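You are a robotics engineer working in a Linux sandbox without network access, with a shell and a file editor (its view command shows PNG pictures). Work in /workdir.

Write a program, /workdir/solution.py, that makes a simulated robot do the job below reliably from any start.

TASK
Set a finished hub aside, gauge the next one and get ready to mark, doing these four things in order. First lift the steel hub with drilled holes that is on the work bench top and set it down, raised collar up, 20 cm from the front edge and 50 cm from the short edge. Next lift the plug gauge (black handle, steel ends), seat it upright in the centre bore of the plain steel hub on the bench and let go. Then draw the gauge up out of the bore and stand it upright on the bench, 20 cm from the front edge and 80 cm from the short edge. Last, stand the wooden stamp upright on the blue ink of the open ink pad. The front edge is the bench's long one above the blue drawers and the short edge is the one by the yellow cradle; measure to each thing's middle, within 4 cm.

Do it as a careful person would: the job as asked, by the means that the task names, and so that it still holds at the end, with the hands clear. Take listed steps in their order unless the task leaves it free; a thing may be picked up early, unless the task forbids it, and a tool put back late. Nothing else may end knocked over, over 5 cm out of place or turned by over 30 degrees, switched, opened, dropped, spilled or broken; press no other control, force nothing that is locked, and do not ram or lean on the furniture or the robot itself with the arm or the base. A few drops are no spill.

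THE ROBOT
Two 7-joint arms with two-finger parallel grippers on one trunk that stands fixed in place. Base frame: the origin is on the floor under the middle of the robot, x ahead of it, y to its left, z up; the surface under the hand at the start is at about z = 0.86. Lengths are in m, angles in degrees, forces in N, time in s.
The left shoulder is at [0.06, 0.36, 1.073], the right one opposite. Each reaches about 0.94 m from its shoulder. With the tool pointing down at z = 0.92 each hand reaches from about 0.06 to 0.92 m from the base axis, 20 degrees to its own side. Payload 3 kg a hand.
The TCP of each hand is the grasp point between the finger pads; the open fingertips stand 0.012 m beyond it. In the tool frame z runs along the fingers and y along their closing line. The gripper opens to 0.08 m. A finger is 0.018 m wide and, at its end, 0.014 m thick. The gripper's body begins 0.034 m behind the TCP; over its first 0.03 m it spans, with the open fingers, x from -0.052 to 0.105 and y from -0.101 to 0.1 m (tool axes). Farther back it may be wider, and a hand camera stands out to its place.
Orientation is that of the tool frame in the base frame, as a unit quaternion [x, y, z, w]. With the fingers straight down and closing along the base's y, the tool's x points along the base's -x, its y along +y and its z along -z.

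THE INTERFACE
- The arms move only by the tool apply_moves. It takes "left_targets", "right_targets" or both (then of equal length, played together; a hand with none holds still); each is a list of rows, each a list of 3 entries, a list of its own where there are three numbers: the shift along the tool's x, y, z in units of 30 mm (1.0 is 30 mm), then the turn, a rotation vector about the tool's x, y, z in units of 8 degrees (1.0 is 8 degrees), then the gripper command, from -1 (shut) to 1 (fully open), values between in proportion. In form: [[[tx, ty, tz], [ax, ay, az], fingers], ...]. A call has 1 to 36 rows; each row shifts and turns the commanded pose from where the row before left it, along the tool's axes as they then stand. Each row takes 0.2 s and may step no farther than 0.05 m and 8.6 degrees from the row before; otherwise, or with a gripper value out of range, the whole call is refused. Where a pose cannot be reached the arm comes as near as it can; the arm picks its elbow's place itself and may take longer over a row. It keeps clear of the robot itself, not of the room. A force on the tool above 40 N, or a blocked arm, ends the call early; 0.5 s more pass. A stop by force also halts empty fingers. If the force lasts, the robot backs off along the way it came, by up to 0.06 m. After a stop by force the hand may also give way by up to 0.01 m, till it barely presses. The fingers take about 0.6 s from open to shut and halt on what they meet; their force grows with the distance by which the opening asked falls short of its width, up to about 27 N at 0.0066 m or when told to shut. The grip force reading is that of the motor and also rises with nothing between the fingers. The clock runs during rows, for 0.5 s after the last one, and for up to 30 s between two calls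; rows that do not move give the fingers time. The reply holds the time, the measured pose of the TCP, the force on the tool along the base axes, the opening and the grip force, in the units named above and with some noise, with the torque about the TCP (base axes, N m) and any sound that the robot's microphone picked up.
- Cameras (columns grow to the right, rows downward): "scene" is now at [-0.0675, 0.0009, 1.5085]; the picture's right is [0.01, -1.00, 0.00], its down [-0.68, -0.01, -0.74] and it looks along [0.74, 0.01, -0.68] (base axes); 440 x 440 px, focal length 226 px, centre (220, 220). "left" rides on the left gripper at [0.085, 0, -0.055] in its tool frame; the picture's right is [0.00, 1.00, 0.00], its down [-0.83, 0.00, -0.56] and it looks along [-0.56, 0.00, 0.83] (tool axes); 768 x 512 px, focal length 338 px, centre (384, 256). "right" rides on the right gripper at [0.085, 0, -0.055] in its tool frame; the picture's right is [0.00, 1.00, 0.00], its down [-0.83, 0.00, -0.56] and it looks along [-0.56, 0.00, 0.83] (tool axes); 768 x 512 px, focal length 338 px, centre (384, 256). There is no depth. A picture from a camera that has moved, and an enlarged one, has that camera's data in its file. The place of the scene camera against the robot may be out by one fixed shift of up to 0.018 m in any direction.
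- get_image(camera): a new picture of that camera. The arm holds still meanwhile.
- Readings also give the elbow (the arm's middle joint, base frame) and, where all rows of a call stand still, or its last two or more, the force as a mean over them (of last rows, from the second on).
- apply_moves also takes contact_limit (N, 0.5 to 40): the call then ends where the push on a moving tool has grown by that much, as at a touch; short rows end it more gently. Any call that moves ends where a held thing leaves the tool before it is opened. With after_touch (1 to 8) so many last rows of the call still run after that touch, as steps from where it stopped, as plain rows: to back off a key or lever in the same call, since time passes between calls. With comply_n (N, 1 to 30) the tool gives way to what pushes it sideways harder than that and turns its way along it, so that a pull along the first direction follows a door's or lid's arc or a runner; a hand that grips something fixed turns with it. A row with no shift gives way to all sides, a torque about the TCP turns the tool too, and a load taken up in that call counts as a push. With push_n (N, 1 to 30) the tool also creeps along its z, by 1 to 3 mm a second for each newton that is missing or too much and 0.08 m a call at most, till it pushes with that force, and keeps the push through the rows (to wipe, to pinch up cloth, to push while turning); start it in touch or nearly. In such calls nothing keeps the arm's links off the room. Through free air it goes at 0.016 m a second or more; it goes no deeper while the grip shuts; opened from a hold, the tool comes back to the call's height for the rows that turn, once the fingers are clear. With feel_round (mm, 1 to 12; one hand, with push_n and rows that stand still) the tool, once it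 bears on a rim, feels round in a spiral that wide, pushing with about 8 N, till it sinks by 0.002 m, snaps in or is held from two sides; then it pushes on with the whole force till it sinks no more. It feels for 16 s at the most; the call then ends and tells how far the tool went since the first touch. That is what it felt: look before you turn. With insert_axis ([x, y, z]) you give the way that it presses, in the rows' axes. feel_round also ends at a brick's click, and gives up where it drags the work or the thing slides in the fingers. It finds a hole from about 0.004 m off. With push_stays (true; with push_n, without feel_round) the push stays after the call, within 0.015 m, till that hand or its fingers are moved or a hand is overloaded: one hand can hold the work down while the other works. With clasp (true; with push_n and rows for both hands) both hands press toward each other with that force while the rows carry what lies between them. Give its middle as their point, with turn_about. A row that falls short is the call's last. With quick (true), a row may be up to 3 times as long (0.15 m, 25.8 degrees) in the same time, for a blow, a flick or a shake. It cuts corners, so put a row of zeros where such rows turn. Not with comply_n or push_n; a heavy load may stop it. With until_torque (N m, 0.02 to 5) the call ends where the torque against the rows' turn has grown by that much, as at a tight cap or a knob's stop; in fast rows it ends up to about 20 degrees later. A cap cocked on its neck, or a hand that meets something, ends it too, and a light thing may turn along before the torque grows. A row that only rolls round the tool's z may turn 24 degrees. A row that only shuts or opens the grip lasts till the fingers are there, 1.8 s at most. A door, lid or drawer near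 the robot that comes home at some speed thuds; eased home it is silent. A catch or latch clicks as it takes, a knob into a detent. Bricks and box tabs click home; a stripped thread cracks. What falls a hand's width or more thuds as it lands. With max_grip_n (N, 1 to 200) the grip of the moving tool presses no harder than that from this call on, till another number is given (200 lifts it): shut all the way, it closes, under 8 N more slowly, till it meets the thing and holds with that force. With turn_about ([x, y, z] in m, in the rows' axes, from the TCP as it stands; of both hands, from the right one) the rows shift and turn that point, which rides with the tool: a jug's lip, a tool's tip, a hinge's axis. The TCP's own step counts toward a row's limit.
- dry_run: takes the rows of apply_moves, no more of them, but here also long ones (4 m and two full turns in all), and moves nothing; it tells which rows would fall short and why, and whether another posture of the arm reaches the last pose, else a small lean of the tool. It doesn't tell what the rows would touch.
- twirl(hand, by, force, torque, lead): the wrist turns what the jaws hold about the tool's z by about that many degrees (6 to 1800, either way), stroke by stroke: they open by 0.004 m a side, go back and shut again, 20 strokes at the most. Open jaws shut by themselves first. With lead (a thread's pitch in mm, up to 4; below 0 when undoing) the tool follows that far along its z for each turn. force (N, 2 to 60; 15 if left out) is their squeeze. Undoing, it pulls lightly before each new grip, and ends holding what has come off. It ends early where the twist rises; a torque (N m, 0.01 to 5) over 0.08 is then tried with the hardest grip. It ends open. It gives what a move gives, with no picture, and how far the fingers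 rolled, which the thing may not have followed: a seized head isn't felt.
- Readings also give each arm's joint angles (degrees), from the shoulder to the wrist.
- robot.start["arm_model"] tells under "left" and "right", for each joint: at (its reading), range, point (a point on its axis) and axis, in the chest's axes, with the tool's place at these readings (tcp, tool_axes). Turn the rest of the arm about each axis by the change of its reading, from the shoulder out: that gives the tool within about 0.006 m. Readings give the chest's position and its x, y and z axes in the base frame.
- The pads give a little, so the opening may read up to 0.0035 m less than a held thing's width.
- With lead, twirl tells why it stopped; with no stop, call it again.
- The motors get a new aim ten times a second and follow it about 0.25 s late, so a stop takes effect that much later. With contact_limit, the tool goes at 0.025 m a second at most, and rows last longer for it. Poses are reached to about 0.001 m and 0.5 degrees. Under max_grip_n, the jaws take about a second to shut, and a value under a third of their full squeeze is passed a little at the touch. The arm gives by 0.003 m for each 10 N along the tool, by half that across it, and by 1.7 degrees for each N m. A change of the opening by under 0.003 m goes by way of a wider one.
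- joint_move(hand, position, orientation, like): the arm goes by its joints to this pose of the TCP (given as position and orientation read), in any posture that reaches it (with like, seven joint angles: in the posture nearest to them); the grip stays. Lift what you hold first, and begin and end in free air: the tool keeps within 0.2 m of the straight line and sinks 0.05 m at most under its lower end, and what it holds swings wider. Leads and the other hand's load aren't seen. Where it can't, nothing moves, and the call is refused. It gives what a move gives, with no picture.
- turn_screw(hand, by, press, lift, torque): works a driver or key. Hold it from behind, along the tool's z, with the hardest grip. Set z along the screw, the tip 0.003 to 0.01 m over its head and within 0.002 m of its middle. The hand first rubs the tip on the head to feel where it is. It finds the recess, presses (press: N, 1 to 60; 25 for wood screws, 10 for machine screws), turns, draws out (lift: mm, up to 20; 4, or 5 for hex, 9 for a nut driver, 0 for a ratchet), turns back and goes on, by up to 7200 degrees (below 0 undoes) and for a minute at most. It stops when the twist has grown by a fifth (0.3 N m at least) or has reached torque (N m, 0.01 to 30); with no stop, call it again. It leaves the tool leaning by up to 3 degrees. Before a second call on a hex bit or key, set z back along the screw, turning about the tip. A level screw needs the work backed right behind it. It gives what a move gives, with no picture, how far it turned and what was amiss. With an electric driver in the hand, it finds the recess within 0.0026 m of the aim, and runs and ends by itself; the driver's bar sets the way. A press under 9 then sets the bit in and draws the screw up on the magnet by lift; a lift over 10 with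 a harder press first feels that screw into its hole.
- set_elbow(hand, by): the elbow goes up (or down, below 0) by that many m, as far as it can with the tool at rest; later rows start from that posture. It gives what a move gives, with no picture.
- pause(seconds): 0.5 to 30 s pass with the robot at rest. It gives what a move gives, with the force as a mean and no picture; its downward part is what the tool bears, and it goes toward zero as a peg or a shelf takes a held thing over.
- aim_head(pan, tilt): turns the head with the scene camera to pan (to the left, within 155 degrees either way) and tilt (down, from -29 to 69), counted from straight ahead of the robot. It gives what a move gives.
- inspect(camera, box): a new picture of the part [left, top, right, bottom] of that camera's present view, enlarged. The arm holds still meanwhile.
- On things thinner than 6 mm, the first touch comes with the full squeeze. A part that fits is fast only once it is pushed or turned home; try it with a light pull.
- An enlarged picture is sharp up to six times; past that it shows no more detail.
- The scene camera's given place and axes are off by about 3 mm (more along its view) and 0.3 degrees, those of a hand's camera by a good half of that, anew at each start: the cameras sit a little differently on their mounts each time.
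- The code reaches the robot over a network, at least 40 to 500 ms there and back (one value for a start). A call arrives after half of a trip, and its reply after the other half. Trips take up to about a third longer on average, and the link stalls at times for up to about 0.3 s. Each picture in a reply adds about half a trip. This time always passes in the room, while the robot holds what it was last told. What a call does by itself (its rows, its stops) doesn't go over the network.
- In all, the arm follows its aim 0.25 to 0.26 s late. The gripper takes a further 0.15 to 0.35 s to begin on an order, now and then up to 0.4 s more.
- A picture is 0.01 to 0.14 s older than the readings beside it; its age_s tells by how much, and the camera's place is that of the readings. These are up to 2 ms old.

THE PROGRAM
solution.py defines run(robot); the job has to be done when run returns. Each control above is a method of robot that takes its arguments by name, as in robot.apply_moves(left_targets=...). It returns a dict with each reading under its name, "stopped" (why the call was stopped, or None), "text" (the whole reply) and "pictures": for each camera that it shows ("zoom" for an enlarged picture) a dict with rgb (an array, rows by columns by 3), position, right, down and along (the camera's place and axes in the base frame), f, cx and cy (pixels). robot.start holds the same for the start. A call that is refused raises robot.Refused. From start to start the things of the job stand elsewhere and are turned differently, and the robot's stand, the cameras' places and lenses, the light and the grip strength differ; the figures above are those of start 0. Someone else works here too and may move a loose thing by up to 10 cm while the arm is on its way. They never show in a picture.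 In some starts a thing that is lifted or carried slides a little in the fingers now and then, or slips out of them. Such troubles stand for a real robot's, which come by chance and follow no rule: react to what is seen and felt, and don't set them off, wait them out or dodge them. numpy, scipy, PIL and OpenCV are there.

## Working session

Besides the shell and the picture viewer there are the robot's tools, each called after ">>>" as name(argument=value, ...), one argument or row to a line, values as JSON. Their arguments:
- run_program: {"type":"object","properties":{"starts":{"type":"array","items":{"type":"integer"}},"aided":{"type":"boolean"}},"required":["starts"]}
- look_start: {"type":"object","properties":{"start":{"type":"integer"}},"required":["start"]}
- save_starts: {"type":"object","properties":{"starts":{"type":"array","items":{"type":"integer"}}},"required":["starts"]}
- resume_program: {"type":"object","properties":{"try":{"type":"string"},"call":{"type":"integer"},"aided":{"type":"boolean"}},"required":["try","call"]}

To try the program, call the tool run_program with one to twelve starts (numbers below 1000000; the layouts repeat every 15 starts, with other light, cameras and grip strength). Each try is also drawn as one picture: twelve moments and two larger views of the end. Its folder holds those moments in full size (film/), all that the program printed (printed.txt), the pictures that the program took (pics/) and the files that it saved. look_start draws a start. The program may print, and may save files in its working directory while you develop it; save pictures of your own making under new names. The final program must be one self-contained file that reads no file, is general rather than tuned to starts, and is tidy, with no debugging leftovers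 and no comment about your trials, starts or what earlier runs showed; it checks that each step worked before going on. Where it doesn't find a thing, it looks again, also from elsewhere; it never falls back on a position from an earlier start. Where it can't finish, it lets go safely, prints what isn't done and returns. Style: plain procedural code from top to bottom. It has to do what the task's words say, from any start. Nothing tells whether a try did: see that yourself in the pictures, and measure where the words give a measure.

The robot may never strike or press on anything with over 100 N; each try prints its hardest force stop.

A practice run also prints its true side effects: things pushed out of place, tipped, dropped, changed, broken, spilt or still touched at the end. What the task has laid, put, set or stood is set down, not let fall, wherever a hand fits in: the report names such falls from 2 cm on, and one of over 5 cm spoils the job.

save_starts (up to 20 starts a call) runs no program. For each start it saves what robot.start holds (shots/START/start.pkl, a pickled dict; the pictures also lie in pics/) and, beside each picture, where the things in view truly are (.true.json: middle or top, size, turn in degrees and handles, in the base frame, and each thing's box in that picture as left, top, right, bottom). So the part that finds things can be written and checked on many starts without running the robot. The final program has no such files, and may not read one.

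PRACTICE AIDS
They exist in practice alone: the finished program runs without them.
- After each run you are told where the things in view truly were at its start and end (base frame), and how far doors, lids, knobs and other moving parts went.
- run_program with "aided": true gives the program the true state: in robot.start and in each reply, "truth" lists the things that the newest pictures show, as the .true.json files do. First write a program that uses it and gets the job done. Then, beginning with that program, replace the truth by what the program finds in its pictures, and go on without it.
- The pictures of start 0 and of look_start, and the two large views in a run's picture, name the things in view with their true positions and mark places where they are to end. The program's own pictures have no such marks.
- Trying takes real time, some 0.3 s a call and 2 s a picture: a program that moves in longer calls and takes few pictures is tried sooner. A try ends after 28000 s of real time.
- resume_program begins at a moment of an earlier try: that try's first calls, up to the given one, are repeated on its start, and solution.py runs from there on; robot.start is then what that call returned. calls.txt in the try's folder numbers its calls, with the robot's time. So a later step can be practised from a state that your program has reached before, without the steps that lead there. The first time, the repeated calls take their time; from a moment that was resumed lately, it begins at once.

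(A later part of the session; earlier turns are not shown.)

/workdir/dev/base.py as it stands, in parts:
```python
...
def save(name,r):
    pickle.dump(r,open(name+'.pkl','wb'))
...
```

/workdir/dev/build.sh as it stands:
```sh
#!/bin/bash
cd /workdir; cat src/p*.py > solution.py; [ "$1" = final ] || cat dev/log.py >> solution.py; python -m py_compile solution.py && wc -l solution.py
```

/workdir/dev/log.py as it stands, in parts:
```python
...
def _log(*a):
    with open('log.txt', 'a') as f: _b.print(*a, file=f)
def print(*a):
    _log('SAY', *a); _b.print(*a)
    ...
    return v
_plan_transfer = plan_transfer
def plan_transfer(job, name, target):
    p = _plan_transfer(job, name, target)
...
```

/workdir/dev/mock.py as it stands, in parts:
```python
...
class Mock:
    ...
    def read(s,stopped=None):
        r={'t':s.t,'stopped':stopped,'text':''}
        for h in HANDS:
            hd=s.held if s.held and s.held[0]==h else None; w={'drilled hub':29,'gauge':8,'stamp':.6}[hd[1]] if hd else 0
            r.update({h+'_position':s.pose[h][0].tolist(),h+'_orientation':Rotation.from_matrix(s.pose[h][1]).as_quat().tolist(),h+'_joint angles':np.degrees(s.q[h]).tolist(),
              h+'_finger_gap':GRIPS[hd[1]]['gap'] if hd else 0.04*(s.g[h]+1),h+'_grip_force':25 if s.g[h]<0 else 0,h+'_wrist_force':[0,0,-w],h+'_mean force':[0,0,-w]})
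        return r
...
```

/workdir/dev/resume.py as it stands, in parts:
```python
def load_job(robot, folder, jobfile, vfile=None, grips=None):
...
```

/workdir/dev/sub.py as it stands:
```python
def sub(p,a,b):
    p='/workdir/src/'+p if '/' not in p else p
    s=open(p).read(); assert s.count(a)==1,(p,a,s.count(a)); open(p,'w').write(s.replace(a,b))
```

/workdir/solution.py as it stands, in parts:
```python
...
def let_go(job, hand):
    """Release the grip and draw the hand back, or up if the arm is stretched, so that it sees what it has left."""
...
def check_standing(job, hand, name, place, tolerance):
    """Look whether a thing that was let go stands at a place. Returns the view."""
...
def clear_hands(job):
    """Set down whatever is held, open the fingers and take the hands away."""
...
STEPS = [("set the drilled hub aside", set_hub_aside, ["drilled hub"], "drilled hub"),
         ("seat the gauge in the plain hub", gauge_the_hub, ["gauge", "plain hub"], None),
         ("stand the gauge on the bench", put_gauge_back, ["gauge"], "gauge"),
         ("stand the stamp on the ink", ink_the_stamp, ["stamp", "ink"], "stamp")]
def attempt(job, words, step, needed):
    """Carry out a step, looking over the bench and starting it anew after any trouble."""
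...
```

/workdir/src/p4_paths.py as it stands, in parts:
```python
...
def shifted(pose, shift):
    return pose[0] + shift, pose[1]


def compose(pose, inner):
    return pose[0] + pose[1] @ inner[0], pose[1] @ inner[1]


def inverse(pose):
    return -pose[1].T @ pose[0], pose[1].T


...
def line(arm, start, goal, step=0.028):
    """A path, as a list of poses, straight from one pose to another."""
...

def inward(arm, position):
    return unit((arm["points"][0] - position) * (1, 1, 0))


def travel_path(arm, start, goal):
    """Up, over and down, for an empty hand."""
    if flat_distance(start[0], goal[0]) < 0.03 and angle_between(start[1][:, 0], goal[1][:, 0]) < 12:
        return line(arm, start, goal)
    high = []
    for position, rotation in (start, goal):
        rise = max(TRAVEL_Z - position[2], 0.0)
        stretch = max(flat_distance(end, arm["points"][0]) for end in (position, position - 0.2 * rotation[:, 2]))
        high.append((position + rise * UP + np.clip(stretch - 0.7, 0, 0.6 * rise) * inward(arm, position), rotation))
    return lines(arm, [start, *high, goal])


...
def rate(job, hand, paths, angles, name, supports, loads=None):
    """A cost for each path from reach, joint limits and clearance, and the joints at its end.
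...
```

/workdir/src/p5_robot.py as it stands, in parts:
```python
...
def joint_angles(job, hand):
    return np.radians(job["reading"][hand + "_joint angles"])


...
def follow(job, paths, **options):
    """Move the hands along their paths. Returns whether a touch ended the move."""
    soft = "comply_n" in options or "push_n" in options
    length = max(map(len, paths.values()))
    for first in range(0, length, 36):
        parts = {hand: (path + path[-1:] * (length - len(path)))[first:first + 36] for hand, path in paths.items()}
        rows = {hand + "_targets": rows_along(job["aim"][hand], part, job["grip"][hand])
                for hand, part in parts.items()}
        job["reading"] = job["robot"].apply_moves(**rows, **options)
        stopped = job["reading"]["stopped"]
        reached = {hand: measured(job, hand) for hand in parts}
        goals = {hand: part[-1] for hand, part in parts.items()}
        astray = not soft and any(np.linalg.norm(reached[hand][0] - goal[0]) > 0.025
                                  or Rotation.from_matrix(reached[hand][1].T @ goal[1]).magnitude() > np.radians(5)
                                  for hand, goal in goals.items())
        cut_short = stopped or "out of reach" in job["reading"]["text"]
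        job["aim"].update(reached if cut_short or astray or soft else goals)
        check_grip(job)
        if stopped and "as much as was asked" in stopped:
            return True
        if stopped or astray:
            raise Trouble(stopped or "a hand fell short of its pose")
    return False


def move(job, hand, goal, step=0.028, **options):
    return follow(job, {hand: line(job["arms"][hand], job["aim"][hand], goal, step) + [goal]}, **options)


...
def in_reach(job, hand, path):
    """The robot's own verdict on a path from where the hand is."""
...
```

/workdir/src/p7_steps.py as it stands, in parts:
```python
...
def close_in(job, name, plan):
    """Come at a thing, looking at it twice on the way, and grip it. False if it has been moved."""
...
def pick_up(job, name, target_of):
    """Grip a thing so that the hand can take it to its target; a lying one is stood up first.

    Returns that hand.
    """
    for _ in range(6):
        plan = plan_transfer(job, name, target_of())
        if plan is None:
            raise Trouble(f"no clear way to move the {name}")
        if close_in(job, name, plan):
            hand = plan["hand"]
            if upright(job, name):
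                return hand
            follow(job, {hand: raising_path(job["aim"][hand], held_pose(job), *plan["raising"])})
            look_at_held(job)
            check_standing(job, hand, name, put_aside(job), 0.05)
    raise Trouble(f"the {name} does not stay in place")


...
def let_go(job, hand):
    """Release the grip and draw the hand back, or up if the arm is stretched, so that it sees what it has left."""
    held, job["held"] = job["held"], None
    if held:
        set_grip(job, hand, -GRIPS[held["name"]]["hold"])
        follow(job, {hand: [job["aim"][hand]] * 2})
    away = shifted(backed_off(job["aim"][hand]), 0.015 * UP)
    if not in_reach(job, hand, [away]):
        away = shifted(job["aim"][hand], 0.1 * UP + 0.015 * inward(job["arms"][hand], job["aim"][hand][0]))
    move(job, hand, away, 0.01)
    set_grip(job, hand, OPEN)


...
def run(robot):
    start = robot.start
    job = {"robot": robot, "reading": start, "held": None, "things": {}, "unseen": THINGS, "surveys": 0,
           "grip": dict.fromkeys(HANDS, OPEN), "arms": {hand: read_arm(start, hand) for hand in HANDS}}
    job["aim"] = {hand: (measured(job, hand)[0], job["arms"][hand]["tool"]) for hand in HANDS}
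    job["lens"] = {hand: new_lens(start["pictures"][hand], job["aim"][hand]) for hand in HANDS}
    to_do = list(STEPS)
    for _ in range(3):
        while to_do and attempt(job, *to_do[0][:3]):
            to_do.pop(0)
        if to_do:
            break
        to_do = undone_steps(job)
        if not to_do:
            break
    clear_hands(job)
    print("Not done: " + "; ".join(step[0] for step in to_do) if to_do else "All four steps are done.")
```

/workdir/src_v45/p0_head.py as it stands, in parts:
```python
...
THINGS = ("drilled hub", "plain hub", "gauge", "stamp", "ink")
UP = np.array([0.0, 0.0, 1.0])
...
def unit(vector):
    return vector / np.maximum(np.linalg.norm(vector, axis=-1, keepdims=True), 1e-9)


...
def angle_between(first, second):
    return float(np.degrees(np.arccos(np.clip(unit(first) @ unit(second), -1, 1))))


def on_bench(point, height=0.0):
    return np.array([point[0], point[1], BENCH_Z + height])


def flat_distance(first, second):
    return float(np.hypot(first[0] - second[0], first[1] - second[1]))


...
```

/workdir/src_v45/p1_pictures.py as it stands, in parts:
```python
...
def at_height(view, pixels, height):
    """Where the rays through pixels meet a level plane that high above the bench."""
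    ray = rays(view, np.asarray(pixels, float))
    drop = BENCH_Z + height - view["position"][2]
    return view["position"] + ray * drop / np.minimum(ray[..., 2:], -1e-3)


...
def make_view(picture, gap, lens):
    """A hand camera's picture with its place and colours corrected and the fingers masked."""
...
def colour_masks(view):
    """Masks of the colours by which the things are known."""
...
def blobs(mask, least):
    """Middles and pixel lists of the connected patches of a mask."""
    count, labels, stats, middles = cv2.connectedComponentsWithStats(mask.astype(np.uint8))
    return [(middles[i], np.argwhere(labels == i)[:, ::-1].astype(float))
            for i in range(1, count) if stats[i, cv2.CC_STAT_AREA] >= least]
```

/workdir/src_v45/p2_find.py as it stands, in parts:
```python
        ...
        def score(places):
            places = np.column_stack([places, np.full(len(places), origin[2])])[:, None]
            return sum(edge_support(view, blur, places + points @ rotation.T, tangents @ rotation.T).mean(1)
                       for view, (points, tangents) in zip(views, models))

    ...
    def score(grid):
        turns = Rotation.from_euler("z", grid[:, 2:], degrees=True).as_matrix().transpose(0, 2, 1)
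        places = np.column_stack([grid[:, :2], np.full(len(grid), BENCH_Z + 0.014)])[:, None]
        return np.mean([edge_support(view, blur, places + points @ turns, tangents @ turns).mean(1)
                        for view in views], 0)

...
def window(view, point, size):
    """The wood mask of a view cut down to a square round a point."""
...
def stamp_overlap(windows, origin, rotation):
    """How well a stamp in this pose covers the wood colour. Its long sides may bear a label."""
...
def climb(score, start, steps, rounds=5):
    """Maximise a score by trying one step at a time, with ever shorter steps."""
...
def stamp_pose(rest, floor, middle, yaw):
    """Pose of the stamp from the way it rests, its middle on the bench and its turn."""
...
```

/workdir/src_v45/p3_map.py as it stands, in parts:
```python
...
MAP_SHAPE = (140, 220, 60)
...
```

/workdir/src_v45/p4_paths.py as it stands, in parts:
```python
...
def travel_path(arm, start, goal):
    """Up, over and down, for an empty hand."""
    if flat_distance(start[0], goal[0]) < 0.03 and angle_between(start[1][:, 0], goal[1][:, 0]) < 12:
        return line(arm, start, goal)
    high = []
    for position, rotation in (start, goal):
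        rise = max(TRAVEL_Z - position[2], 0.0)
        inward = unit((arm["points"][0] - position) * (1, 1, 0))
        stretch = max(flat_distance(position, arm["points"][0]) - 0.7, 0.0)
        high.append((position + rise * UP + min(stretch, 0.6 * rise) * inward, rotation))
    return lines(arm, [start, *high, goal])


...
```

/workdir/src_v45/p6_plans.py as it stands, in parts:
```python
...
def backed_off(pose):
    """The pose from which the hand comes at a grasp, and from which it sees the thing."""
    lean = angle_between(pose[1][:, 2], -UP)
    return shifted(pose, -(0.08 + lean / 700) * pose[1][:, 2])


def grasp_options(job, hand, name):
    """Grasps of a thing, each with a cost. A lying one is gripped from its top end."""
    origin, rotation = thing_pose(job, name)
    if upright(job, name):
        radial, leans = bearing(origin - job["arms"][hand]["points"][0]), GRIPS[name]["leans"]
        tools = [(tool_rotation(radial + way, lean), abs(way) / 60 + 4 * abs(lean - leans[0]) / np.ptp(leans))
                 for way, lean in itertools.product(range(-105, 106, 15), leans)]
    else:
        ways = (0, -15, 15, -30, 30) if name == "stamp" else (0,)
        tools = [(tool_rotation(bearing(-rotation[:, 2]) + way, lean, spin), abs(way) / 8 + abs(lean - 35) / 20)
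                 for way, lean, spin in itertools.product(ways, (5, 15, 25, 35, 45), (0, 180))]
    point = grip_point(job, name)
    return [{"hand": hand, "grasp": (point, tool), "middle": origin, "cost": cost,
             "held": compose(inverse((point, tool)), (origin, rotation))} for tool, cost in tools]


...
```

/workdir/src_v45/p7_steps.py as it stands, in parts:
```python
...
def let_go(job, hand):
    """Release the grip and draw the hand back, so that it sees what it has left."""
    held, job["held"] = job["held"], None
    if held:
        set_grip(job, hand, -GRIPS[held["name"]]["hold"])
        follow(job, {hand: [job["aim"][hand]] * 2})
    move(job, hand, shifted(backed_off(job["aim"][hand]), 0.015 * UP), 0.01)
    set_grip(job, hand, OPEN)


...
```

```bash
cd /workdir && echo START13; awk '/perturbing stamp/,0' runs/053_start13/log.txt | cut -c1-170 | head -24; echo START8; awk '/perturbing plain/,/SURVEY/' runs/053_start8/log.txt | cut -c1-170 | head -12; ls runs/053_start2/*.pkl | tr '\n' ' ' | sed 's/runs.053_start2.//g'; awk '/^def find_stamp/,/^def fit_held_stamp/' src/p2_find.py | head -5; grep -n "^def \|^[A-Z_]* =" src/p2_find.py
```

```text
START13
SAY While perturbing stamp [-0.064  0.001  0.   ]
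PLAN stamp left cost 0.0 lean 15 cam 129 q[ 61  46 -13  77  13  43  -7]
   #178 t=421.4 l n=18  [ 537.3 -234.9 1017.7] F[-0.6  0.4 -1.2] gap 79.9 N0  
  SEE v53 stamp [ 0.6167 -0.2593  0.86  ] moved 63.3 score 1.02 err [-0.3 -0.3]
   #180 t=422.8 l n=2  [ 537.2 -234.9 1017.6] F[-0.2  0.  -0. ] gap 79.9 N0  
PLAN stamp left cost 0.0 lean 15 cam 132 q[ 55  58 -13  57  13  52  -5]
   #182 t=428.2 l n=15  [ 598.6 -240.2 1018. ] F[ 0.4 -1.  -0.2] gap 79.9 N0  
  SEE v54 stamp [ 0.6164 -0.2591  0.86  ] moved 0.4 score 1.01 err [-0.6 -0.1]
   #184 t=430.5 l n=5  [ 608.8 -250.3  961.6] F[ 0.  -1.   0.7] gap 79.9 N0  
  SEE v55 stamp [ 0.6162 -0.2595  0.86  ] moved 0.5 score 1.01 err [-0.8 -0.5]
   #186 t=434.1 l n=9 8 [ 616.3 -258.2  919.4] F[0.1 0.  0.8] gap 79.9 N0  
   #187 t=435.7 l n=1  [ 616.2 -258.3  919.6] F[ 0.1  0.2 -0. ] gap 30.1 N21  
SAY While perturbing ink [ 0.029 -0.09   0.   ]
SAY Trying to stand the stamp on the ink: no clear way to carry the stamp
   #189 t=438.4 l n=7  [ 584.9 -258.7  944.7] F[-0.2  0.1  0.3] gap 0.1 N16 STOP stopped in row 7 (left hand): the held thing left the tool; the commanded pose is now the
   #190 t=439.9 l n=0  [ 584.9 -258.7  944.6] F[ 0.1 -0.   0. ] gap 0.1 N16  
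SAY While setting down: the stamp is not in the fingers
   #192 t=443.2 l n=13  [ 568.8 -238.7 1057.9] F[0.6 0.4 0.1] gap 0.1 N16  
   #193 t=444.8 l n=1  [ 568.8 -238.8 1057.7] F[-0.2  0.1 -0.3] gap 79.9 N0  
   #194 t=452.0 l n=33  [ 380.8  561.1 1251.1] F[-0.1  0.2 -0.4] gap 79.9 N0  
      TRUTH rubber stamp ([0.617, -0.259, 0.899], 105.0, 0) -> ([0.614, -0.27, 0.899], 106.0, 0)
SURVEY {'drilled hub': ([0.471, 0.323], 1.0, 0.52), 'plain hub': ([0.781, -0.256], 1.0, 0.45), 'gauge': ([0.471, 0.02], 1.0, np.float64(1.48)), 'stamp': ([0.614, -0.269],
   #210 t=490.6 r n=16  [ 380.9 -560.2 1249.9] F[ 0.6  0.1 -0.7] gap 80.0 N0  
PLAN stamp left cost 0.0 lean 15 cam 131 q[ 54  59 -10  53  10  53  -4]
START8
SAY While perturbing plain hub [0.071 0.022 0.   ]
   #55 t=140.1 r n=7  [ 551.6  -77.8 1038.6] F[ 0.3 -0.4 -8. ] gap 45.9 N29  
   #57 t=145.1 r n=19  [ 779.9 -215.9 1039.7] F[ 0.1  0.  -8.3] gap 45.9 N29  
   #58 t=147.0 r n=6  [ 747.5 -255.6 1039.3] F[ 0.3 -0.7 -7.9] gap 45.9 N29  
      TRUTH bore plug gauge ([0.55, -0.077, 0.93], -104.0, 0) -> ([0.747, -0.256, 0.978], -104.0, 0)
  HELD v18 gauge shift [0.4 0.4 0. ] tilt 0.2 err [ 0.6  0.8 -0.3] ([0.747, -0.256, 0.978], -104.0, 0)
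SAY Trying to seat the gauge in the plain hub: the plain hub is not in sight where it was
   #61 t=151.4 r n=9  [ 656.  -225.8 1018.2] F[ 0.4  0.2 -8.5] gap 45.9 N29  
   #62 t=152.5 r n=2  [ 656.4 -225.7 1017.8] F[ 0.   0.  -7.9] gap 45.9 N29  
   #63 t=154.0 r n=4 5 [ 657. -226. 1010.] F[ 0.5  0.2 -8. ] gap 45.9 N29  
   #64 t=159.0 r n=34 5 [ 656.8 -226.7  991.5] F[-0.4  0.3 -5.4] gap 45.9 N29 TOUCH21 
   #65 t=160.3 r n=1  [ 656.8 -226.6  991.7] F[-0.1  0.1 -1.5] gap 80.0 N0  
job10.pkl job106.pkl job119.pkl job133.pkl job27.pkl job44.pkl job56.pkl job73.pkl job84.pkl job95.pkl v100.pkl v101.pkl v102.pkl v103.pkl v104.pkl v105.pkl v106.pkl v107.pkl v108.pkl v109.pkl v11.pkl v110.pkl v111.pkl v112.pkl v113.pkl v114.pkl v115.pkl v116.pkl v117.pkl v118.pkl v119.pkl v12.pkl v120.pkl v121.pkl v122.pkl v123.pkl v124.pkl v125.pkl v126.pkl v127.pkl v128.pkl v129.pkl v13.pkl v130.pkl v131.pkl v132.pkl v133.pkl v14.pkl v15.pkl v16.pkl v17.pkl v18.pkl v19.pkl v20.pkl v21.pkl v22.pkl v23.pkl v24.pkl v25.pkl v26.pkl v27.pkl v28.pkl v29.pkl v30.pkl v31.pkl v32.pkl v33.pkl v34.pkl v35.pkl v36.pkl v37.pkl v38.pkl v39.pkl v40.pkl v41.pkl v42.pkl v43.pkl v44.pkl v45.pkl v46.pkl v47.pkl v48.pkl v49.pkl v50.pkl v51.pkl v52.pkl v53.pkl v54.pkl v55.pkl v56.pkl v57.pkl v58.pkl v59.pkl v60.pkl v61.pkl v62.pkl v63.pkl v64.pkl v65.pkl v66.pkl v67.pkl v68.pkl v69.pkl v70.pkl v71.pkl v72.pkl v73.pkl v74.pkl v75.pkl v76.pkl v77.pkl v78.pkl v79.pkl v80.pkl v81.pkl v82.pkl v83.pkl v84.pkl v85.pkl v86.pkl v87.pkl v88.pkl v89.pkl v90.pkl v91.pkl v92.pkl v93.pkl v94.pkl v95.pkl v96.pkl v97.pkl v98.pkl v99.pkl def find_stamp(views, middle, reach, floors):
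    """The stamp, standing or lying, within reach of a point; its outline is fitted to wood colour."""
    rests = [("upright", floor, 180, 0.05 - 2 * floor[0]) for floor in floors if floor[0] == floor[1]]
    rests += [(rest, floor, 360, -sum(floor)) for rest in ("on side", "on end") for floor in floors]
    best, tried = None, []
4:def top_down(view, xs, ys, height):
12:def edge_strength(views, starts, run, lengths, outward):
24:def first_edge(strength):
30:def find_bench(views):
49:def bench_point(bench, from_front, from_short):
53:def over_bench(bench, points, margin=0.0):
59:def fit_outline(views, cylinders, origin, span, rotation=np.eye(3), rings=()):
76:def showing(views, points, share=0.5):
81:def ring_response(plan, radius, cell):
91:def fit_holes(views, centre):
111:def find_hubs(views, middle, reach):
140:def fit_bore(view, origin):
151:def gauge_colours(views, origins, axes):
175:def gauge_rests(floors):
184:def find_gauge(views, middle, reach, floors):
218:def stamp_hulls(origin, rotation):
226:def window(view, point, size):
236:def stamp_overlap(windows, origin, rotation):
250:def climb(score, start, steps, rounds=5):
264:def stamp_pose(rest, floor, middle, yaw):
274:def find_stamp(views, middle, reach, floors):
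306:def find_ink(views, middle, reach):
340:def gauge_hulls(origin, rotation, grow=0.0):
345:def fit_held_gauge(view, origin, rotation):
390:def fit_held_stamp(view, origin, rotation):
```

```bash
cd /workdir && sed -n 218,304p src/p2_find.py; python - <<'E'
import pickle, numpy as np
from PIL import Image
ims=[]
for f in ('runs/053_start2/v74.pkl','runs/053_start8/v18.pkl'):
    d=pickle.load(open(f,'rb')); ims.append(d['picture']['rgb'])
Image.fromarray(np.hstack(ims)).resize((1152,384)).save('dev/unseen.png')
E
```

```text
def stamp_hulls(origin, rotation):
    x, y, z = STAMP_BASE
    rings = [circle(radius, height, 14) for radius, height in STAMP_KNOB]
    parts = [box_corners((-x, x), (-y, y), (0.005, z)), np.vstack(rings[:2]), np.vstack(rings[1:3]),
             np.vstack(rings[2:])]
    return [origin + part @ rotation.T for part in parts]


def window(view, point, size):
    """The wood mask of a view cut down to a square round a point."""
    half = int(size * view["f"] / max((point - view["position"]) @ view["along"], 0.05))
    height, width = view["free"].shape
    left, top = np.clip(project(view, point).astype(int) - half, 0, (width - 2, height - 2))
    part = np.s_[top:top + 2 * half, left:left + 2 * half]
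    return dict(view, rgb=view["rgb"][part], free=view["free"][part], wood=colour_masks(view)["wood"][part],
                cx=view["cx"] - left, cy=view["cy"] - top)


def stamp_overlap(windows, origin, rotation):
    """How well a stamp in this pose covers the wood colour. Its long sides may bear a label."""
    x, y, z = STAMP_BASE
    rubber = origin + box_corners((0.001 - x, x - 0.001), (0.001 - y, y - 0.001), (0.0, 0.005)) @ rotation.T
    hulls, shares = stamp_hulls(origin, rotation), []
    for part in windows:
        eye = rotation.T @ (part["position"] - origin)
        label = origin + box_corners((0.004 - x, x - 0.004), (np.copysign(y, eye[1]),), (0.005, z - 0.001)) @ rotation.T
        drawn = silhouette(part, hulls) * part["free"] * (1 - silhouette(part, [rubber] if eye[2] < 0 else []))
        counted = np.maximum(drawn * (1 - silhouette(part, [label] if abs(eye[1]) > y else [])), part["wood"])
        shares.append((drawn * part["wood"]).sum() / (counted.sum() + 1))
    return float(np.mean(shares))


def climb(score, start, steps, rounds=5):
    """Maximise a score by trying one step at a time, with ever shorter steps."""
    best, steps = np.array(start, float), np.array(steps, float)
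    value = score(best)
    while rounds:
        trials = [best + side * step for step in np.diag(steps) for side in (1, -1)]
        values = [score(trial) for trial in trials]
        if max(values) > value:
            best, value = trials[int(np.argmax(values))], max(values)
        else:
            steps, rounds = steps / 2, rounds - 1
    return best, value


def stamp_pose(rest, floor, middle, yaw):
    """Pose of the stamp from the way it rests, its middle on the bench and its turn."""
    foot, top = floor
    slope = np.degrees((top - foot) / 0.05)
    lean, height = {"upright": (np.eye(3), 0.0), "on side": (turn((1, 0, 0), 88 - slope), STAMP_BASE[1]),
                    "on end": (turn((0, 1, 0), 107 - slope), 0.034)}[rest]
    rotation = turn(UP, yaw) @ lean
    return on_bench(np.asarray(middle[:2]) - 0.035 * rotation[:2, 2], height + foot), rotation


def find_stamp(views, middle, reach, floors):
    """The stamp, standing or lying, within reach of a point; its outline is fitted to wood colour."""
    rests = [("upright", floor, 180, 0.05 - 2 * floor[0]) for floor in floors if floor[0] == floor[1]]
    rests += [(rest, floor, 360, -sum(floor)) for rest in ("on side", "on end") for floor in floors]
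    best, tried = None, []
    for view in views:
        wood = cv2.morphologyEx(colour_masks(view)["wood"].astype(np.uint8), cv2.MORPH_CLOSE, np.ones((5, 5)))
        for pixel, patch in blobs(wood, 60):
            spot = at_height(view, pixel, floors[0][0] + 0.028)
            scale = (spot - view["position"]) @ view["along"] / view["f"]
            if (flat_distance(spot, middle) > reach + 0.02 or not 0.0006 < len(patch) * scale ** 2 < 0.007
                    or np.ptp(patch, axis=0).max() * scale > 0.15
                    or any(flat_distance(spot, other) < 0.02 for other in tried)):
                continue
            tried.append(spot)
            usable = showing(views, spot + circle(0.025, 0.0, 8), 0.7) or [view]
            usable = sorted(usable, key=lambda v: np.linalg.norm(v["position"] - spot))[:6]
            windows = [window(other, spot, 0.085) for other in usable]
            for rest, floor, yaws, favour in rests:
                def score(x):
                    return stamp_overlap(windows, *stamp_pose(rest, floor, x[:2], x[2])) + favour

                starts = sorted(([*spot[:2], yaw] for yaw in range(0, yaws, 30)), key=score)[-2:]
                if score(starts[1]) < 0.3:
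                    continue
                x, value = max((climb(score, x, (0.008, 0.008, 16)) for x in starts), key=lambda fit: fit[1])
                if value > (best["score"] if best else 0.6):
                    origin, rotation = stamp_pose(rest, floor, x[:2], x[2])
                    best = {"origin": origin, "rotation": rotation, "floors": [floor], "score": value}
    return best
```

View /workdir/dev/unseen.png

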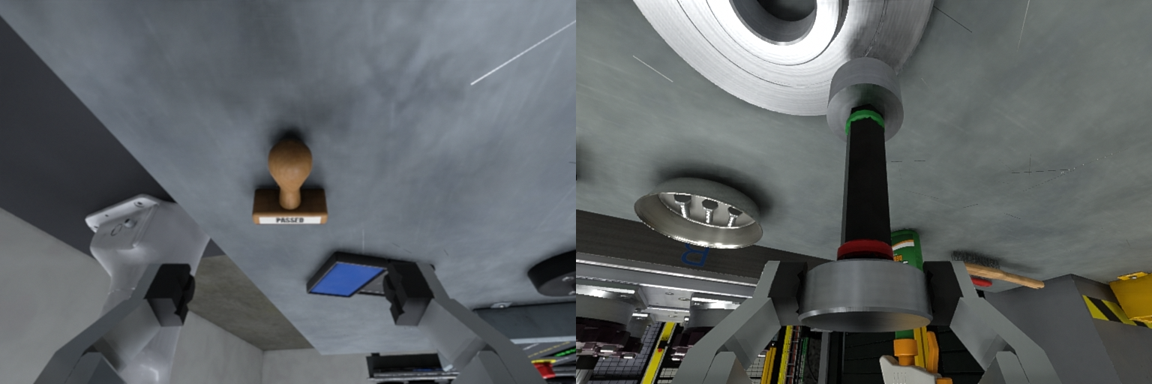

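```bash
cd /workdir && cat dev/load.py | head -30; cat dev/t20.py | head -60; cat > dev/t29.py <<'E'
import sys,glob,pickle,numpy as np
exec(''.join(open(f).read() for f in sorted(glob.glob('/workdir/src/p*.py'))))
np.set_printoptions(suppress=True,precision=4)
d=pickle.load(open('runs/053_start2/v74.pkl','rb'))
view=make_view(d['picture'],d['gap'],d['lens']); t=d['things']['stamp']; print(t, d['truth']['rubber stamp'])
floors=t['floors']
wood = cv2.morphologyEx(colour_masks(view)["wood"].astype(np.uint8), cv2.MORPH_CLOSE, np.ones((5, 5)))
for pixel, patch in blobs(wood, 60):
    spot = at_height(view, pixel, floors[0][0] + 0.028)
    scale = (spot - view["position"]) @ view["along"] / view["f"]
    print(pixel, spot, len(patch)*scale**2, np.ptp(patch, axis=0).max() * scale)
    w=[window(view,spot,0.085)]
    for rest in ('upright','on side','on end'):
        sc=lambda x: stamp_overlap(w,*stamp_pose(rest,floors[0],x[:2],x[2]))
        st=sorted(([*spot[:2], yaw] for yaw in range(0, 360, 30)), key=sc)[-2:]
        print(rest,[ (round(sc(x),2),x[2]) for x in st],[climb(sc,x,(0.008,0.008,16)) for x in st])
print(stamp_overlap(w,t['origin'],t['rotation']))
E
python dev/t29.py
```

```text
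import pickle,glob,numpy as np,cv2,time,sys
np.set_printoptions(precision=4,suppress=True,linewidth=200)
exec(''.join(open(f).read() for f in sorted(glob.glob('/workdir/src/p*.py'))))
def start_lens(st,h):
    m=st['arm_model'][h]; C=np.array(st['chest axes']).T
    pose=(np.array(st[h+'_position']),Rotation.from_matrix(C@np.array(m['tool_axes']).T).as_matrix())
    return new_lens(st['pictures'][h],pose)
_job_survey_views=survey_views
def survey_views(s,cal=True):
    d=pickle.load(open(f'/workdir/data/survey{s}.pkl','rb')); st=pickle.load(open(f'/workdir/shots/{s}/start.pkl','rb'))
    out=[];lens={}
    for h in HANDS:
        V=[v[1] for v in d['views'] if v[0]==h]
        lens[h]=start_lens(st,h)
        lens[h].update(calibrate_lens([make_view(v,0.08,lens[h]) for v in V],lens[h]))
        if not cal: lens[h]['shift']*=0
        out.append([make_view(v,0.08,lens[h]) for v in V])
    return out,d['truth'],lens
def show(name,ims,cols=2,flip=True):
    ims=[np.clip(i,0,255).astype(np.uint8) for i in ims]
    ims=[np.dstack([i]*3) if i.ndim==2 else i for i in ims]
    if flip: ims=[i[::-1,::-1] for i in ims]
    while len(ims)%cols: ims.append(ims[0]*0)
    cv2.imwrite(f'/workdir/dev/{name}.png',np.vstack([np.hstack(ims[i:i+cols]) for i in range(0,len(ims),cols)])[...,::-1])
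def mm(a,b): return np.round((np.array(a[:2])-np.array(b[:2]))*1000,1)
exec(open('/workdir/dev/load.py').read())
for s in range(15):
    try: V,truth,lens=survey_views(s)
    except FileNotFoundError: continue
    V=V[0]+V[1]; T={t['name']:t for t in truth if 'centre' in t} if isinstance(truth,list) else truth
    out=[]
    for name,k in (('gauge','bore plug gauge'),('stamp','rubber stamp')):
        for fl in (ON_BENCH,FLOORS[name]):
            t0=time.time(); f=find(name,V,on_bench((0.7,0)),0.7,fl)
            out.append(f"{name[0]} {mm(f['origin'],T[k]['centre'])} z{f['origin'][2]-BENCH_Z:.3f} up{f['rotation'][2,2]:.0f} {f['score']:.2f} {time.time()-t0:.1f}s" if f else 'NONE')
    print(s,' | '.join(out),flush=True)
{'origin': array([ 0.3225, -0.2027,  0.874 ]), 'rotation': array([[-0.9659, -0.009 ,  0.2587],
       [ 0.2588, -0.0337,  0.9653],
       [ 0.    ,  0.9994,  0.0349]]), 'floors': [(0.0, 0.0)], 'score': 0.8160781264305115} ([0.334, -0.163, 0.876], -15.0, 89)
[386.1135 247.1666] [ 0.3348 -0.1548  0.888 ] 0.0016171976944788153 0.0578867557608716
upright [(0.44, 60), (0.44, 240)] [(array([ 0.3358, -0.1528, 78.    ]), 0.4431851804256439), (array([  0.3358,  -0.1528, 258.    ]), 0.4431851804256439)]
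on side [(0.47, 0), (0.48, 330)] [(array([  0.3353,  -0.1553, -24.    ]), 0.4816344678401947), (array([  0.3348,  -0.1563, 333.    ]), 0.4831145703792572)]
on end [(0.4, 210), (0.4, 60)] [(array([  0.3388,  -0.1578, 218.    ]), 0.4381062686443329), (array([ 0.3348, -0.1693, 84.    ]), 0.4982016384601593)]
0.7661290168762207
```

```bash
cd /workdir && python - <<'E'
import sys; sys.path.insert(0,'dev')
from sub import sub
sub('src/p2_find.py','''            windows = [window(other, spot, 0.085) for other in usable]
''','''            windows = [window(other, spot, 0.085) for other in usable]
            guesses = (spot, at_height(view, pixel, floors[0][0] + 0.014))
''')
sub('src/p2_find.py','''                starts = sorted(([*spot[:2], yaw] for yaw in range(0, yaws, 30)), key=score)[-2:]
                if score(starts[1]) < 0.3:
''','''                starts = sorted(([x, y, yaw] for x, y, _ in guesses for yaw in range(0, yaws, 30)), key=score)[-3:]
                if score(starts[-1]) < 0.3:
''')
sub('src/p4_paths.py','''def inward(arm, position):
    return unit((arm["points"][0] - position) * (1, 1, 0))


''','')
sub('src/p4_paths.py','''        stretch = max(flat_distance(end, arm["points"][0]) for end in (position, position - 0.2 * rotation[:, 2]))
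        high.append((position + rise * UP + np.clip(stretch - 0.7, 0, 0.6 * rise) * inward(arm, position), rotation))
''','''        inward = unit((arm["points"][0] - position) * (1, 1, 0))
        stretch = max(flat_distance(end, arm["points"][0]) for end in (position, position - 0.2 * rotation[:, 2]))
        high.append((position + rise * UP + np.clip(stretch - 0.7, 0, 0.6 * rise) * inward, rotation))
''')
sub('src/p6_plans.py','''def grasp_options(job, hand, name):
    """Grasps of a thing, each with a cost. A lying one is gripped from its top end."""
''','''def way_out(job, hand, name):
    """A path on which the hand leaves a thing: back along the fingers or, where that is barred, more upward."""
    start, shares = job["aim"][hand], np.array([1.0, 0.6, 0.3, -0.1])
    goals = [shifted(start, share * (backed_off(start)[0] - start[0]) + (0.115 - 0.1 * share) * UP) for share in shares]
    paths = [line(job["arms"][hand], start, goal, 0.01) + [goal] for goal in goals]
    costs, _ = rate(job, hand, paths, joint_angles(job, hand), name, THINGS)
    return paths[np.argmin(costs - 3 * shares)]


def grasp_options(job, hand, name):
    """Grasps of a thing, each with a cost, which is higher where one like it has just failed.

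    A lying thing is gripped from its top end.
    """
''')
sub('src/p6_plans.py','''    return [{"hand": hand, "grasp": (point, tool), "middle": origin, "cost": cost,
             "held": compose(inverse((point, tool)), (origin, rotation))} for tool, cost in tools]
''','''    failed = [tool for place, tool in job["failed grasps"] if flat_distance(place, point) < 0.015]
    return [{"hand": hand, "grasp": (point, tool), "middle": origin,
             "cost": cost + 4 * sum(turn_between(tool, other) < 25 for other in failed),
             "held": compose(inverse((point, tool)), (origin, rotation))} for tool, cost in tools]
''')
sub('src/p0_head.py','''def on_bench(point, height=0.0):
''','''def turn_between(first, second):
    return float(np.degrees(Rotation.from_matrix(first.T @ second).magnitude()))


def on_bench(point, height=0.0):
''')
sub('src/p5_robot.py','''                                  or Rotation.from_matrix(reached[hand][1].T @ goal[1]).magnitude() > np.radians(5)
                                  for hand, goal in goals.items())
''','''                                  or turn_between(reached[hand][1], goal[1]) > 5 for hand, goal in goals.items())
''')
sub('src/p7_steps.py','''    """Release the grip and draw the hand back, or up if the arm is stretched, so that it sees what it has left."""
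''','''    """Release the grip and draw the hand back, so that it sees what it has left."""
''')
sub('src/p7_steps.py','''    away = shifted(backed_off(job["aim"][hand]), 0.015 * UP)
    if not in_reach(job, hand, [away]):
        away = shifted(job["aim"][hand], 0.1 * UP + 0.015 * inward(job["arms"][hand], job["aim"][hand][0]))
    move(job, hand, away, 0.01)
''','''    follow(job, {hand: way_out(job, hand, held and held["name"])})
''')
sub('src/p7_steps.py','''        if close_in(job, name, plan):
            hand = plan["hand"]
''','''        job["failed grasps"].append(plan["grasp"])
        if close_in(job, name, plan):
            job["failed grasps"].clear()
            hand = plan["hand"]
''')
sub('src/p7_steps.py','''"unseen": THINGS, "surveys": 0,
           "grip": dict''','''"unseen": THINGS, "surveys": 0,
           "field": np.ones(MAP_SHAPE, np.float32), "failed grasps": [],
           "grip": dict''')
sub('dev/log.py','''_plan_transfer = plan_transfer
''','''_way_out = way_out
def way_out(job, hand, name):
    p = _way_out(job, hand, name); d = p[-1][0] - job['aim'][hand][0]; b = backed_off(job['aim'][hand])[0] - job['aim'][hand][0]
    share = (d[:2] @ b[:2]) / max(b[:2] @ b[:2], 1e-9)
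    if np.linalg.norm(d - b - 0.015 * UP) > 0.001: _log('      dry: WAYOUT', hand, name, np.round(d * 1000), 'lean', round(angle_between(job['aim'][hand][1][:, 2], -UP)), 'share', round(share, 1))
    return p
_plan_transfer = plan_transfer
''')
E
dev/build.sh; awk 'length>120' src/p*.py
cat > dev/t30.py <<'E'
import sys,glob,pickle,numpy as np,time
def load(d):
    g={}; exec(''.join(open(f).read() for f in sorted(glob.glob(f'/workdir/{d}/p*.py'))),g); return g
old,new=load('src_v45'),load('src')
import re,os
rows=[]
for log in sorted(glob.glob('runs/0[2-5]*/log.txt')):
    d=os.path.dirname(log); txt=open(log).read()
    vs=[int(v) for v in re.findall(r'SEE v(\d+) stamp',txt)]
    if d.endswith('053_start2'): vs+=[74,85,96]
    for v in vs:
        f=f'{d}/v{v:02d}.pkl'
        if not os.path.exists(f): continue
        p=pickle.load(open(f,'rb'))
        if 'stamp' not in p['things'] or 'gain' not in p['lens']: continue
        t=p['things']['stamp']; lying=t['rotation'][2,2]<0.9
        if not lying and np.random.default_rng(len(rows)+v).random()>0.25: continue
        res=[]
        for g in (old,new):
            view=g['make_view'](p['picture'],p['gap'],p['lens']); t0=time.time()
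            r=g['find']('stamp',[view],t['origin'],0.14,t.get('floors',g['ON_BENCH'])); res.append((r,time.time()-t0))
        (a,ta),(b,tb)=res
        diff=None if not(a and b) else np.linalg.norm(a['origin']-b['origin'])*1000
        rows.append((lying,ta,tb))
        if lying or diff is None or diff>1.5: print(f[5:],'lying' if lying else 'up',a and round(a['score'],2),b and round(b['score'],2),diff and round(diff,1),flush=True)
print(len(rows),np.mean(rows,0))
E
timeout 550 python dev/t30.py
```

```text
1832 solution.py
034_start26/v77.pkl lying 0.93 0.93 0.0
034_start26/v86.pkl lying 0.94 0.94 0.8
034_start26/v87.pkl lying 0.94 0.94 0.0
037_start16/v46.pkl lying 0.89 0.89 0.3
037_start16/v47.pkl lying 0.89 0.89 0.8
037_start16/v86.pkl lying 0.91 0.91 1.0
037_start16/v87.pkl lying 0.92 0.92 0.0
037_start16/v98.pkl lying 0.88 0.88 0.0
037_start16/v99.pkl lying 0.89 0.89 0.0
037_start16/v100.pkl lying 0.9 0.9 0.0
037_start16/v101.pkl lying 0.92 0.92 0.0
037_start16/v112.pkl lying 0.93 0.93 0.0
037_start16/v113.pkl lying 0.93 0.93 0.0
039_start36/v34.pkl lying 0.95 0.95 0.1
039_start36/v35.pkl lying 0.95 0.95 0.0
053_start2/v107.pkl lying 0.87 0.87 0.1
053_start2/v108.pkl lying 0.87 0.87 0.1
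053_start2/v74.pkl lying None 0.82 None
053_start2/v85.pkl lying None 0.81 None
053_start2/v96.pkl lying None 0.81 None
34 [0.58823529 0.57075317 0.81241004]
```

```bash
cd /workdir && cat dev/resume.py; timeout 500 python dev/t20.py 2>&1 | sed 's/g \[[^|]*| //g' | cut -c1-120
```

```text
def load_job(robot, folder, jobfile, vfile=None, grips=None):
    np.set_printoptions(suppress=True, precision=2, linewidth=200)
    job = _pk.load(open(f'/workdir/runs/{folder}/{jobfile}.pkl', 'rb'))
    spy = _Spy(robot); job.update(robot=spy, reading=robot.start); _JOB[:] = [job]
    if vfile:
        d = _pk.load(open(f'/workdir/runs/{folder}/{vfile}.pkl', 'rb')); job.update(held=d['held'], things=d['things'])
    if 'left_position' not in robot.start: job['reading'] = robot.pause(seconds=0.5)
    job['aim'] = {h: measured(job, h) for h in HANDS}
    job['grip'] = dict(dict.fromkeys(HANDS, OPEN), **(grips or {}))
    return job
0 s [ 1.3 -0.7] z0.000 up1 1.03 3.1s | s [ 1.3 -0.7] z0.000 up1 1.03 9.7s
1 s [-2.1  0.8] z0.000 up1 1.01 2.2s | s [-2.1  0.8] z0.000 up1 1.01 6.8s
2 s [-0.7  0.8] z0.000 up1 0.99 2.5s | s [-0.7  0.8] z0.000 up1 0.99 10.6s
3 s [-0.5 -0.1] z0.000 up1 1.02 1.5s | s [-0.5 -0.1] z0.000 up1 1.02 5.1s
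4 s [-0.5 -0.4] z0.000 up1 1.02 3.2s | s [-0.5 -0.4] z0.000 up1 1.02 12.7s
5 s [-0.8 -1.1] z0.000 up1 1.00 3.3s | s [-0.8 -1.1] z0.000 up1 1.00 9.1s
6 s [-0.4  1.1] z0.000 up1 1.02 1.6s | s [-0.4  1.1] z0.000 up1 1.02 7.4s
7 s [2.2 0.7] z0.000 up1 1.00 8.4s | s [2.2 0.7] z0.000 up1 1.00 24.9s
8 s [-0.2 -0.1] z0.000 up1 0.96 8.6s | s [-0.2 -0.1] z0.000 up1 0.96 26.4s
9 s [0.  0.5] z0.000 up1 1.00 3.6s | s [0.  0.5] z0.000 up1 1.00 12.7s
10 s [ 0.4 -1.2] z0.000 up1 1.01 4.2s | s [ 0.4 -1.2] z0.000 up1 1.01 16.6s
11 s [0.1 0.2] z0.000 up1 1.03 1.7s | s [0.1 0.2] z0.000 up1 1.03 6.1s
12 s [-0.5 -0.5] z0.000 up1 1.03 2.0s | s [-0.5 -0.5] z0.000 up1 1.03 4.7s
13 s [0.5 1.9] z0.000 up1 1.01 2.0s | s [0.5 1.9] z0.000 up1 1.01 10.3s
14 s [-0.   1.6] z0.000 up1 0.99 5.3s | s [-0.   1.6] z0.000 up1 0.99 12.7s
```

```bash
cd /workdir && sed -n 1,60p dev/mock.py | cut -c1-160
```

```text
exec(open('/workdir/dev/load.py').read())
import os
TN={'drilled hub':'drilled steel hub','plain hub':'plain steel hub','gauge':'bore plug gauge','stamp':'rubber stamp'}
class Mock:
    class Refused(Exception): pass
    def __init__(s,n):
        s.n=n; s.start=pickle.load(open(f'/workdir/shots/{n}/start.pkl','rb')); s.t=0; s.calls=0
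        s.arms={h:read_arm(s.start,h) for h in HANDS}; s.q={h:np.radians(s.start[h+'_joint angles']) for h in HANDS}
        s.pose={h:(np.array(s.start[h+'_position']),s.arms[h]['tool']) for h in HANDS}; s.g={h:1 for h in HANDS}; s.held=None; s.world=None; s.hook=None
    def read(s,stopped=None):
        r={'t':s.t,'stopped':stopped,'text':''}
        for h in HANDS:
            hd=s.held if s.held and s.held[0]==h else None; w={'drilled hub':29,'gauge':8,'stamp':.6}[hd[1]] if hd else 0
            r.update({h+'_position':s.pose[h][0].tolist(),h+'_orientation':Rotation.from_matrix(s.pose[h][1]).as_quat().tolist(),h+'_joint angles':np.degrees(s.
              h+'_finger_gap':GRIPS[hd[1]]['gap'] if hd else 0.04*(s.g[h]+1),h+'_grip_force':25 if s.g[h]<0 else 0,h+'_wrist_force':[0,0,-w],h+'_mean force':[0,
        return r
    def pause(s,seconds): s.t+=seconds; return s.read()
    def dry_run(s,**k): return {'text':'every row'}
    def joint_move(s,hand,**k): s.q[hand]=np.radians(s.start[hand+'_joint angles']); [s.step(hand) for _ in range(20)]; return s.read()
    def step(s,h):
        q,_,e=track(s.arms[h],s.q[h][None],s.pose[h][0][None],s.pose[h][1][None]); s.q[h]=q[0]; return e[0]
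    def apply_moves(s,**k):
        s.calls+=1; s.t+=0.6
        for h in HANDS:
            rows=k.get(h+'_targets',[]); worst=0; assert len(rows)<=36
            for sh,ro,g in rows:
                assert np.linalg.norm(sh)*0.03<=0.05 and np.linalg.norm(ro)*8<=8.6,(sh,ro)
                s.t+=0.2; s.pose[h]=compose(s.pose[h],(np.array(sh)*0.03,Rotation.from_rotvec(np.array(ro)*8,degrees=True).as_matrix()))
                if 'push_n' in k: s.pose[h]=shifted(s.pose[h],s.pose[h][1]@k['insert_axis']*0.002)
                worst=max(worst,s.step(h))
                if g!=s.g[h]:
                    s.g[h]=g
                    if s.held and s.held[0]==h: s.held=None
                    else:
                        for n in GRIPS:
                            o,R=s.world[n]
                            if g==GRIPS[n]['hold'] and np.linalg.norm(o+GRIPS[n]['height']*R[:,2]-s.pose[h][0])<0.006: s.held=(h,n,compose(inverse(s.pose[h]),(o
                if s.held and s.held[0]==h:
                    n=s.held[1]; s.world[n]=compose(s.pose[h],s.held[2]); o=s.world[n][0]
                    floor=BENCH_Z+(0.014 if n=='stamp' and flat_distance(o,s.world['ink'][0])<0.03 else 0)
                    if o[2]<floor-1e-4 and 'contact_limit' in k:
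                        s.pose[h]=shifted(s.pose[h],(floor-o[2])*UP); s.world[n]=compose(s.pose[h],s.held[2]); return s.read('as much as was asked')
            if worst>0.006: print('   (miss',round(worst,3),h,')')
        if s.hook: s.hook(s)
        return s.read()
_real_survey=survey
def survey(job,wanted):
    m=job['robot']; cache=f'/workdir/data/map{m.n}.pkl'
    if 'field' not in job:
        if not os.path.exists(cache) or os.environ.get('FRESH'):
            global survey_views
            V,_,lens=_sv(m.n); keep=survey_views; j=dict(job,lens=lens,field=None,surveys=1); survey_views=lambda job,offset:dict(zip(HANDS,[v[:1]+v for v in V]
            pickle.dump({k:j[k] for k in ('field','bench','things')},open(cache,'wb'))
        job.update(pickle.load(open(cache,'rb')))
        m.world=m.world or {n:(t['origin'],t['rotation']) for n,t in job['things'].items()}
    for *positions,lean in SURVEY:
        follow(job,{h:line(job['arms'][h],job['aim'][h],(np.array(p),tool_rotation(0,lean))) for h,p in zip(HANDS,positions)})
    job['unseen']=[]
    job['things']={n:{'origin':o,'rotation':R,'floors':[(0,0)]} for n,(o,R) in m.world.items()}
_sv=survey_views
```

```bash
cd /workdir && for n in 2 10; do timeout 250 python dev/mock.py $n 2>&1 | tail -4 | cut -c1-200; done; dev/build.sh; cat dev/resume.py >> solution.py; cat >> solution.py <<'E'

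def run(robot):
    job = load_job(robot, '053_start2', 'job106', 'v109'); job["failed grasps"] = []
    let_go(job, "right")
    print(job["reading"]["right_position"], job["reading"]["right_joint angles"])
    try:
        check_standing(job, "right", "stamp", on_bench((0.391, -0.118)), 0.05)
        print("seen", job["things"]["stamp"]["origin"])
    except Trouble as t: print("trouble", t)
    print(attempt(job, *STEPS[3][:3]))
    clear_hands(job)
E
```

```text
  File "/workdir/dev/mock.py", line 59, in survey
    job['things']={n:{'origin':o,'rotation':R,'floors':[(0,0)]} for n,(o,R) in m.world.items()}
                                                                               ^^^^^^^^^^^^^
AttributeError: 'NoneType' object has no attribute 'items'
  File "/workdir/dev/mock.py", line 59, in survey
    job['things']={n:{'origin':o,'rotation':R,'floors':[(0,0)]} for n,(o,R) in m.world.items()}
                                                                               ^^^^^^^^^^^^^
AttributeError: 'NoneType' object has no attribute 'items'
1832 solution.py
```

>>> resume_program(
  try="053_start2",
  call=320,
  aided=true,
)

```text
start 2: the program ran to its end; ended at 799 s after 28 calls; force stops 1, the hardest at 44 N; side effects: plug gauge was dropped, not set down; bore plug gauge was let fall 5 cm into its place; picture: runs/054_start2/film.png
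truly, at the start (base frame, m): drilled steel hub middle [0.657, 0.223, 0.877], turned 36.0 degrees; work bench top [0.64, -0.25, 0.86], turned -90.0 degrees; bore plug gauge middle [0.888, -0.098, 0.93], turned -170.0 degrees; hub bore top [0.653, -0.14, 0.86], turned 16.0 degrees; rubber stamp middle [0.338, -0.24, 0.899], turned -26.0 degrees; ink pad top [0.356, -0.374, 0.874], turned -121.0 degrees; small spray bottle trigger middle [0.861, 0.02, 1.04], turned to -0.0 degrees (shut 0.0, open 20.0); plain steel hub middle [0.653, -0.14, 0.877], turned 56.0 degrees; ink pad middle [0.387, -0.392, 0.868], turned -121.0 degrees; small spray bottle middle [0.89, 0.01, 0.972], turned -20.0 degrees; wire brush middle [0.89, 0.27, 0.88], turned -87.0 degrees
truly, at the end (base frame, m): drilled steel hub middle [0.423, 0.318, 0.877], turned 37.0 degrees; work bench top [0.64, -0.25, 0.86], turned -90.0 degrees; bore plug gauge middle [0.386, -0.027, 0.883], turned 136.0 degrees; hub bore top [0.653, -0.14, 0.86], turned 16.0 degrees; rubber stamp middle [0.356, -0.371, 0.913], turned -121.0 degrees; ink pad top [0.356, -0.374, 0.874], turned -121.0 degrees; feeder index button middle [0.625, -0.645, 0.93], slid to -0.0 (shut 0.0, open 0.004); ink pad middle [0.387, -0.392, 0.868], turned -121.0 degrees; mark button middle [0.625, -0.718, 0.93], slid to -0.0 (shut 0.0, open 0.004)
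truly, parts that move: small spray bottle trigger turns from 0 (shut) to 20 (open) degrees: -0 at the start, -0 to -0 on the way, -0 at the end; left bench drawer slides from 0 (shut) to 340 (open) mm: 0 at the start, 0 to 0 on the way, 0 at the end; feeder index button slides from 0 (shut) to 4 (open) mm: -0 at the start, -0 to -0 on the way, -0 at the end; right bench drawer slides from 0 (shut) to 340 (open) mm: 0 at the start, 0 to 0 on the way, 0 at the end; mark button slides from 0 (shut) to 4 (open) mm: -0 at the start, -0 to -0 on the way, -0 at the end
[0.4868, -0.2534, 1.0247] [-57.7, 20.4, 54.7, 120.9, 34.9, 94.6, 31.8]
trouble the stamp does not stand where it should
True
```

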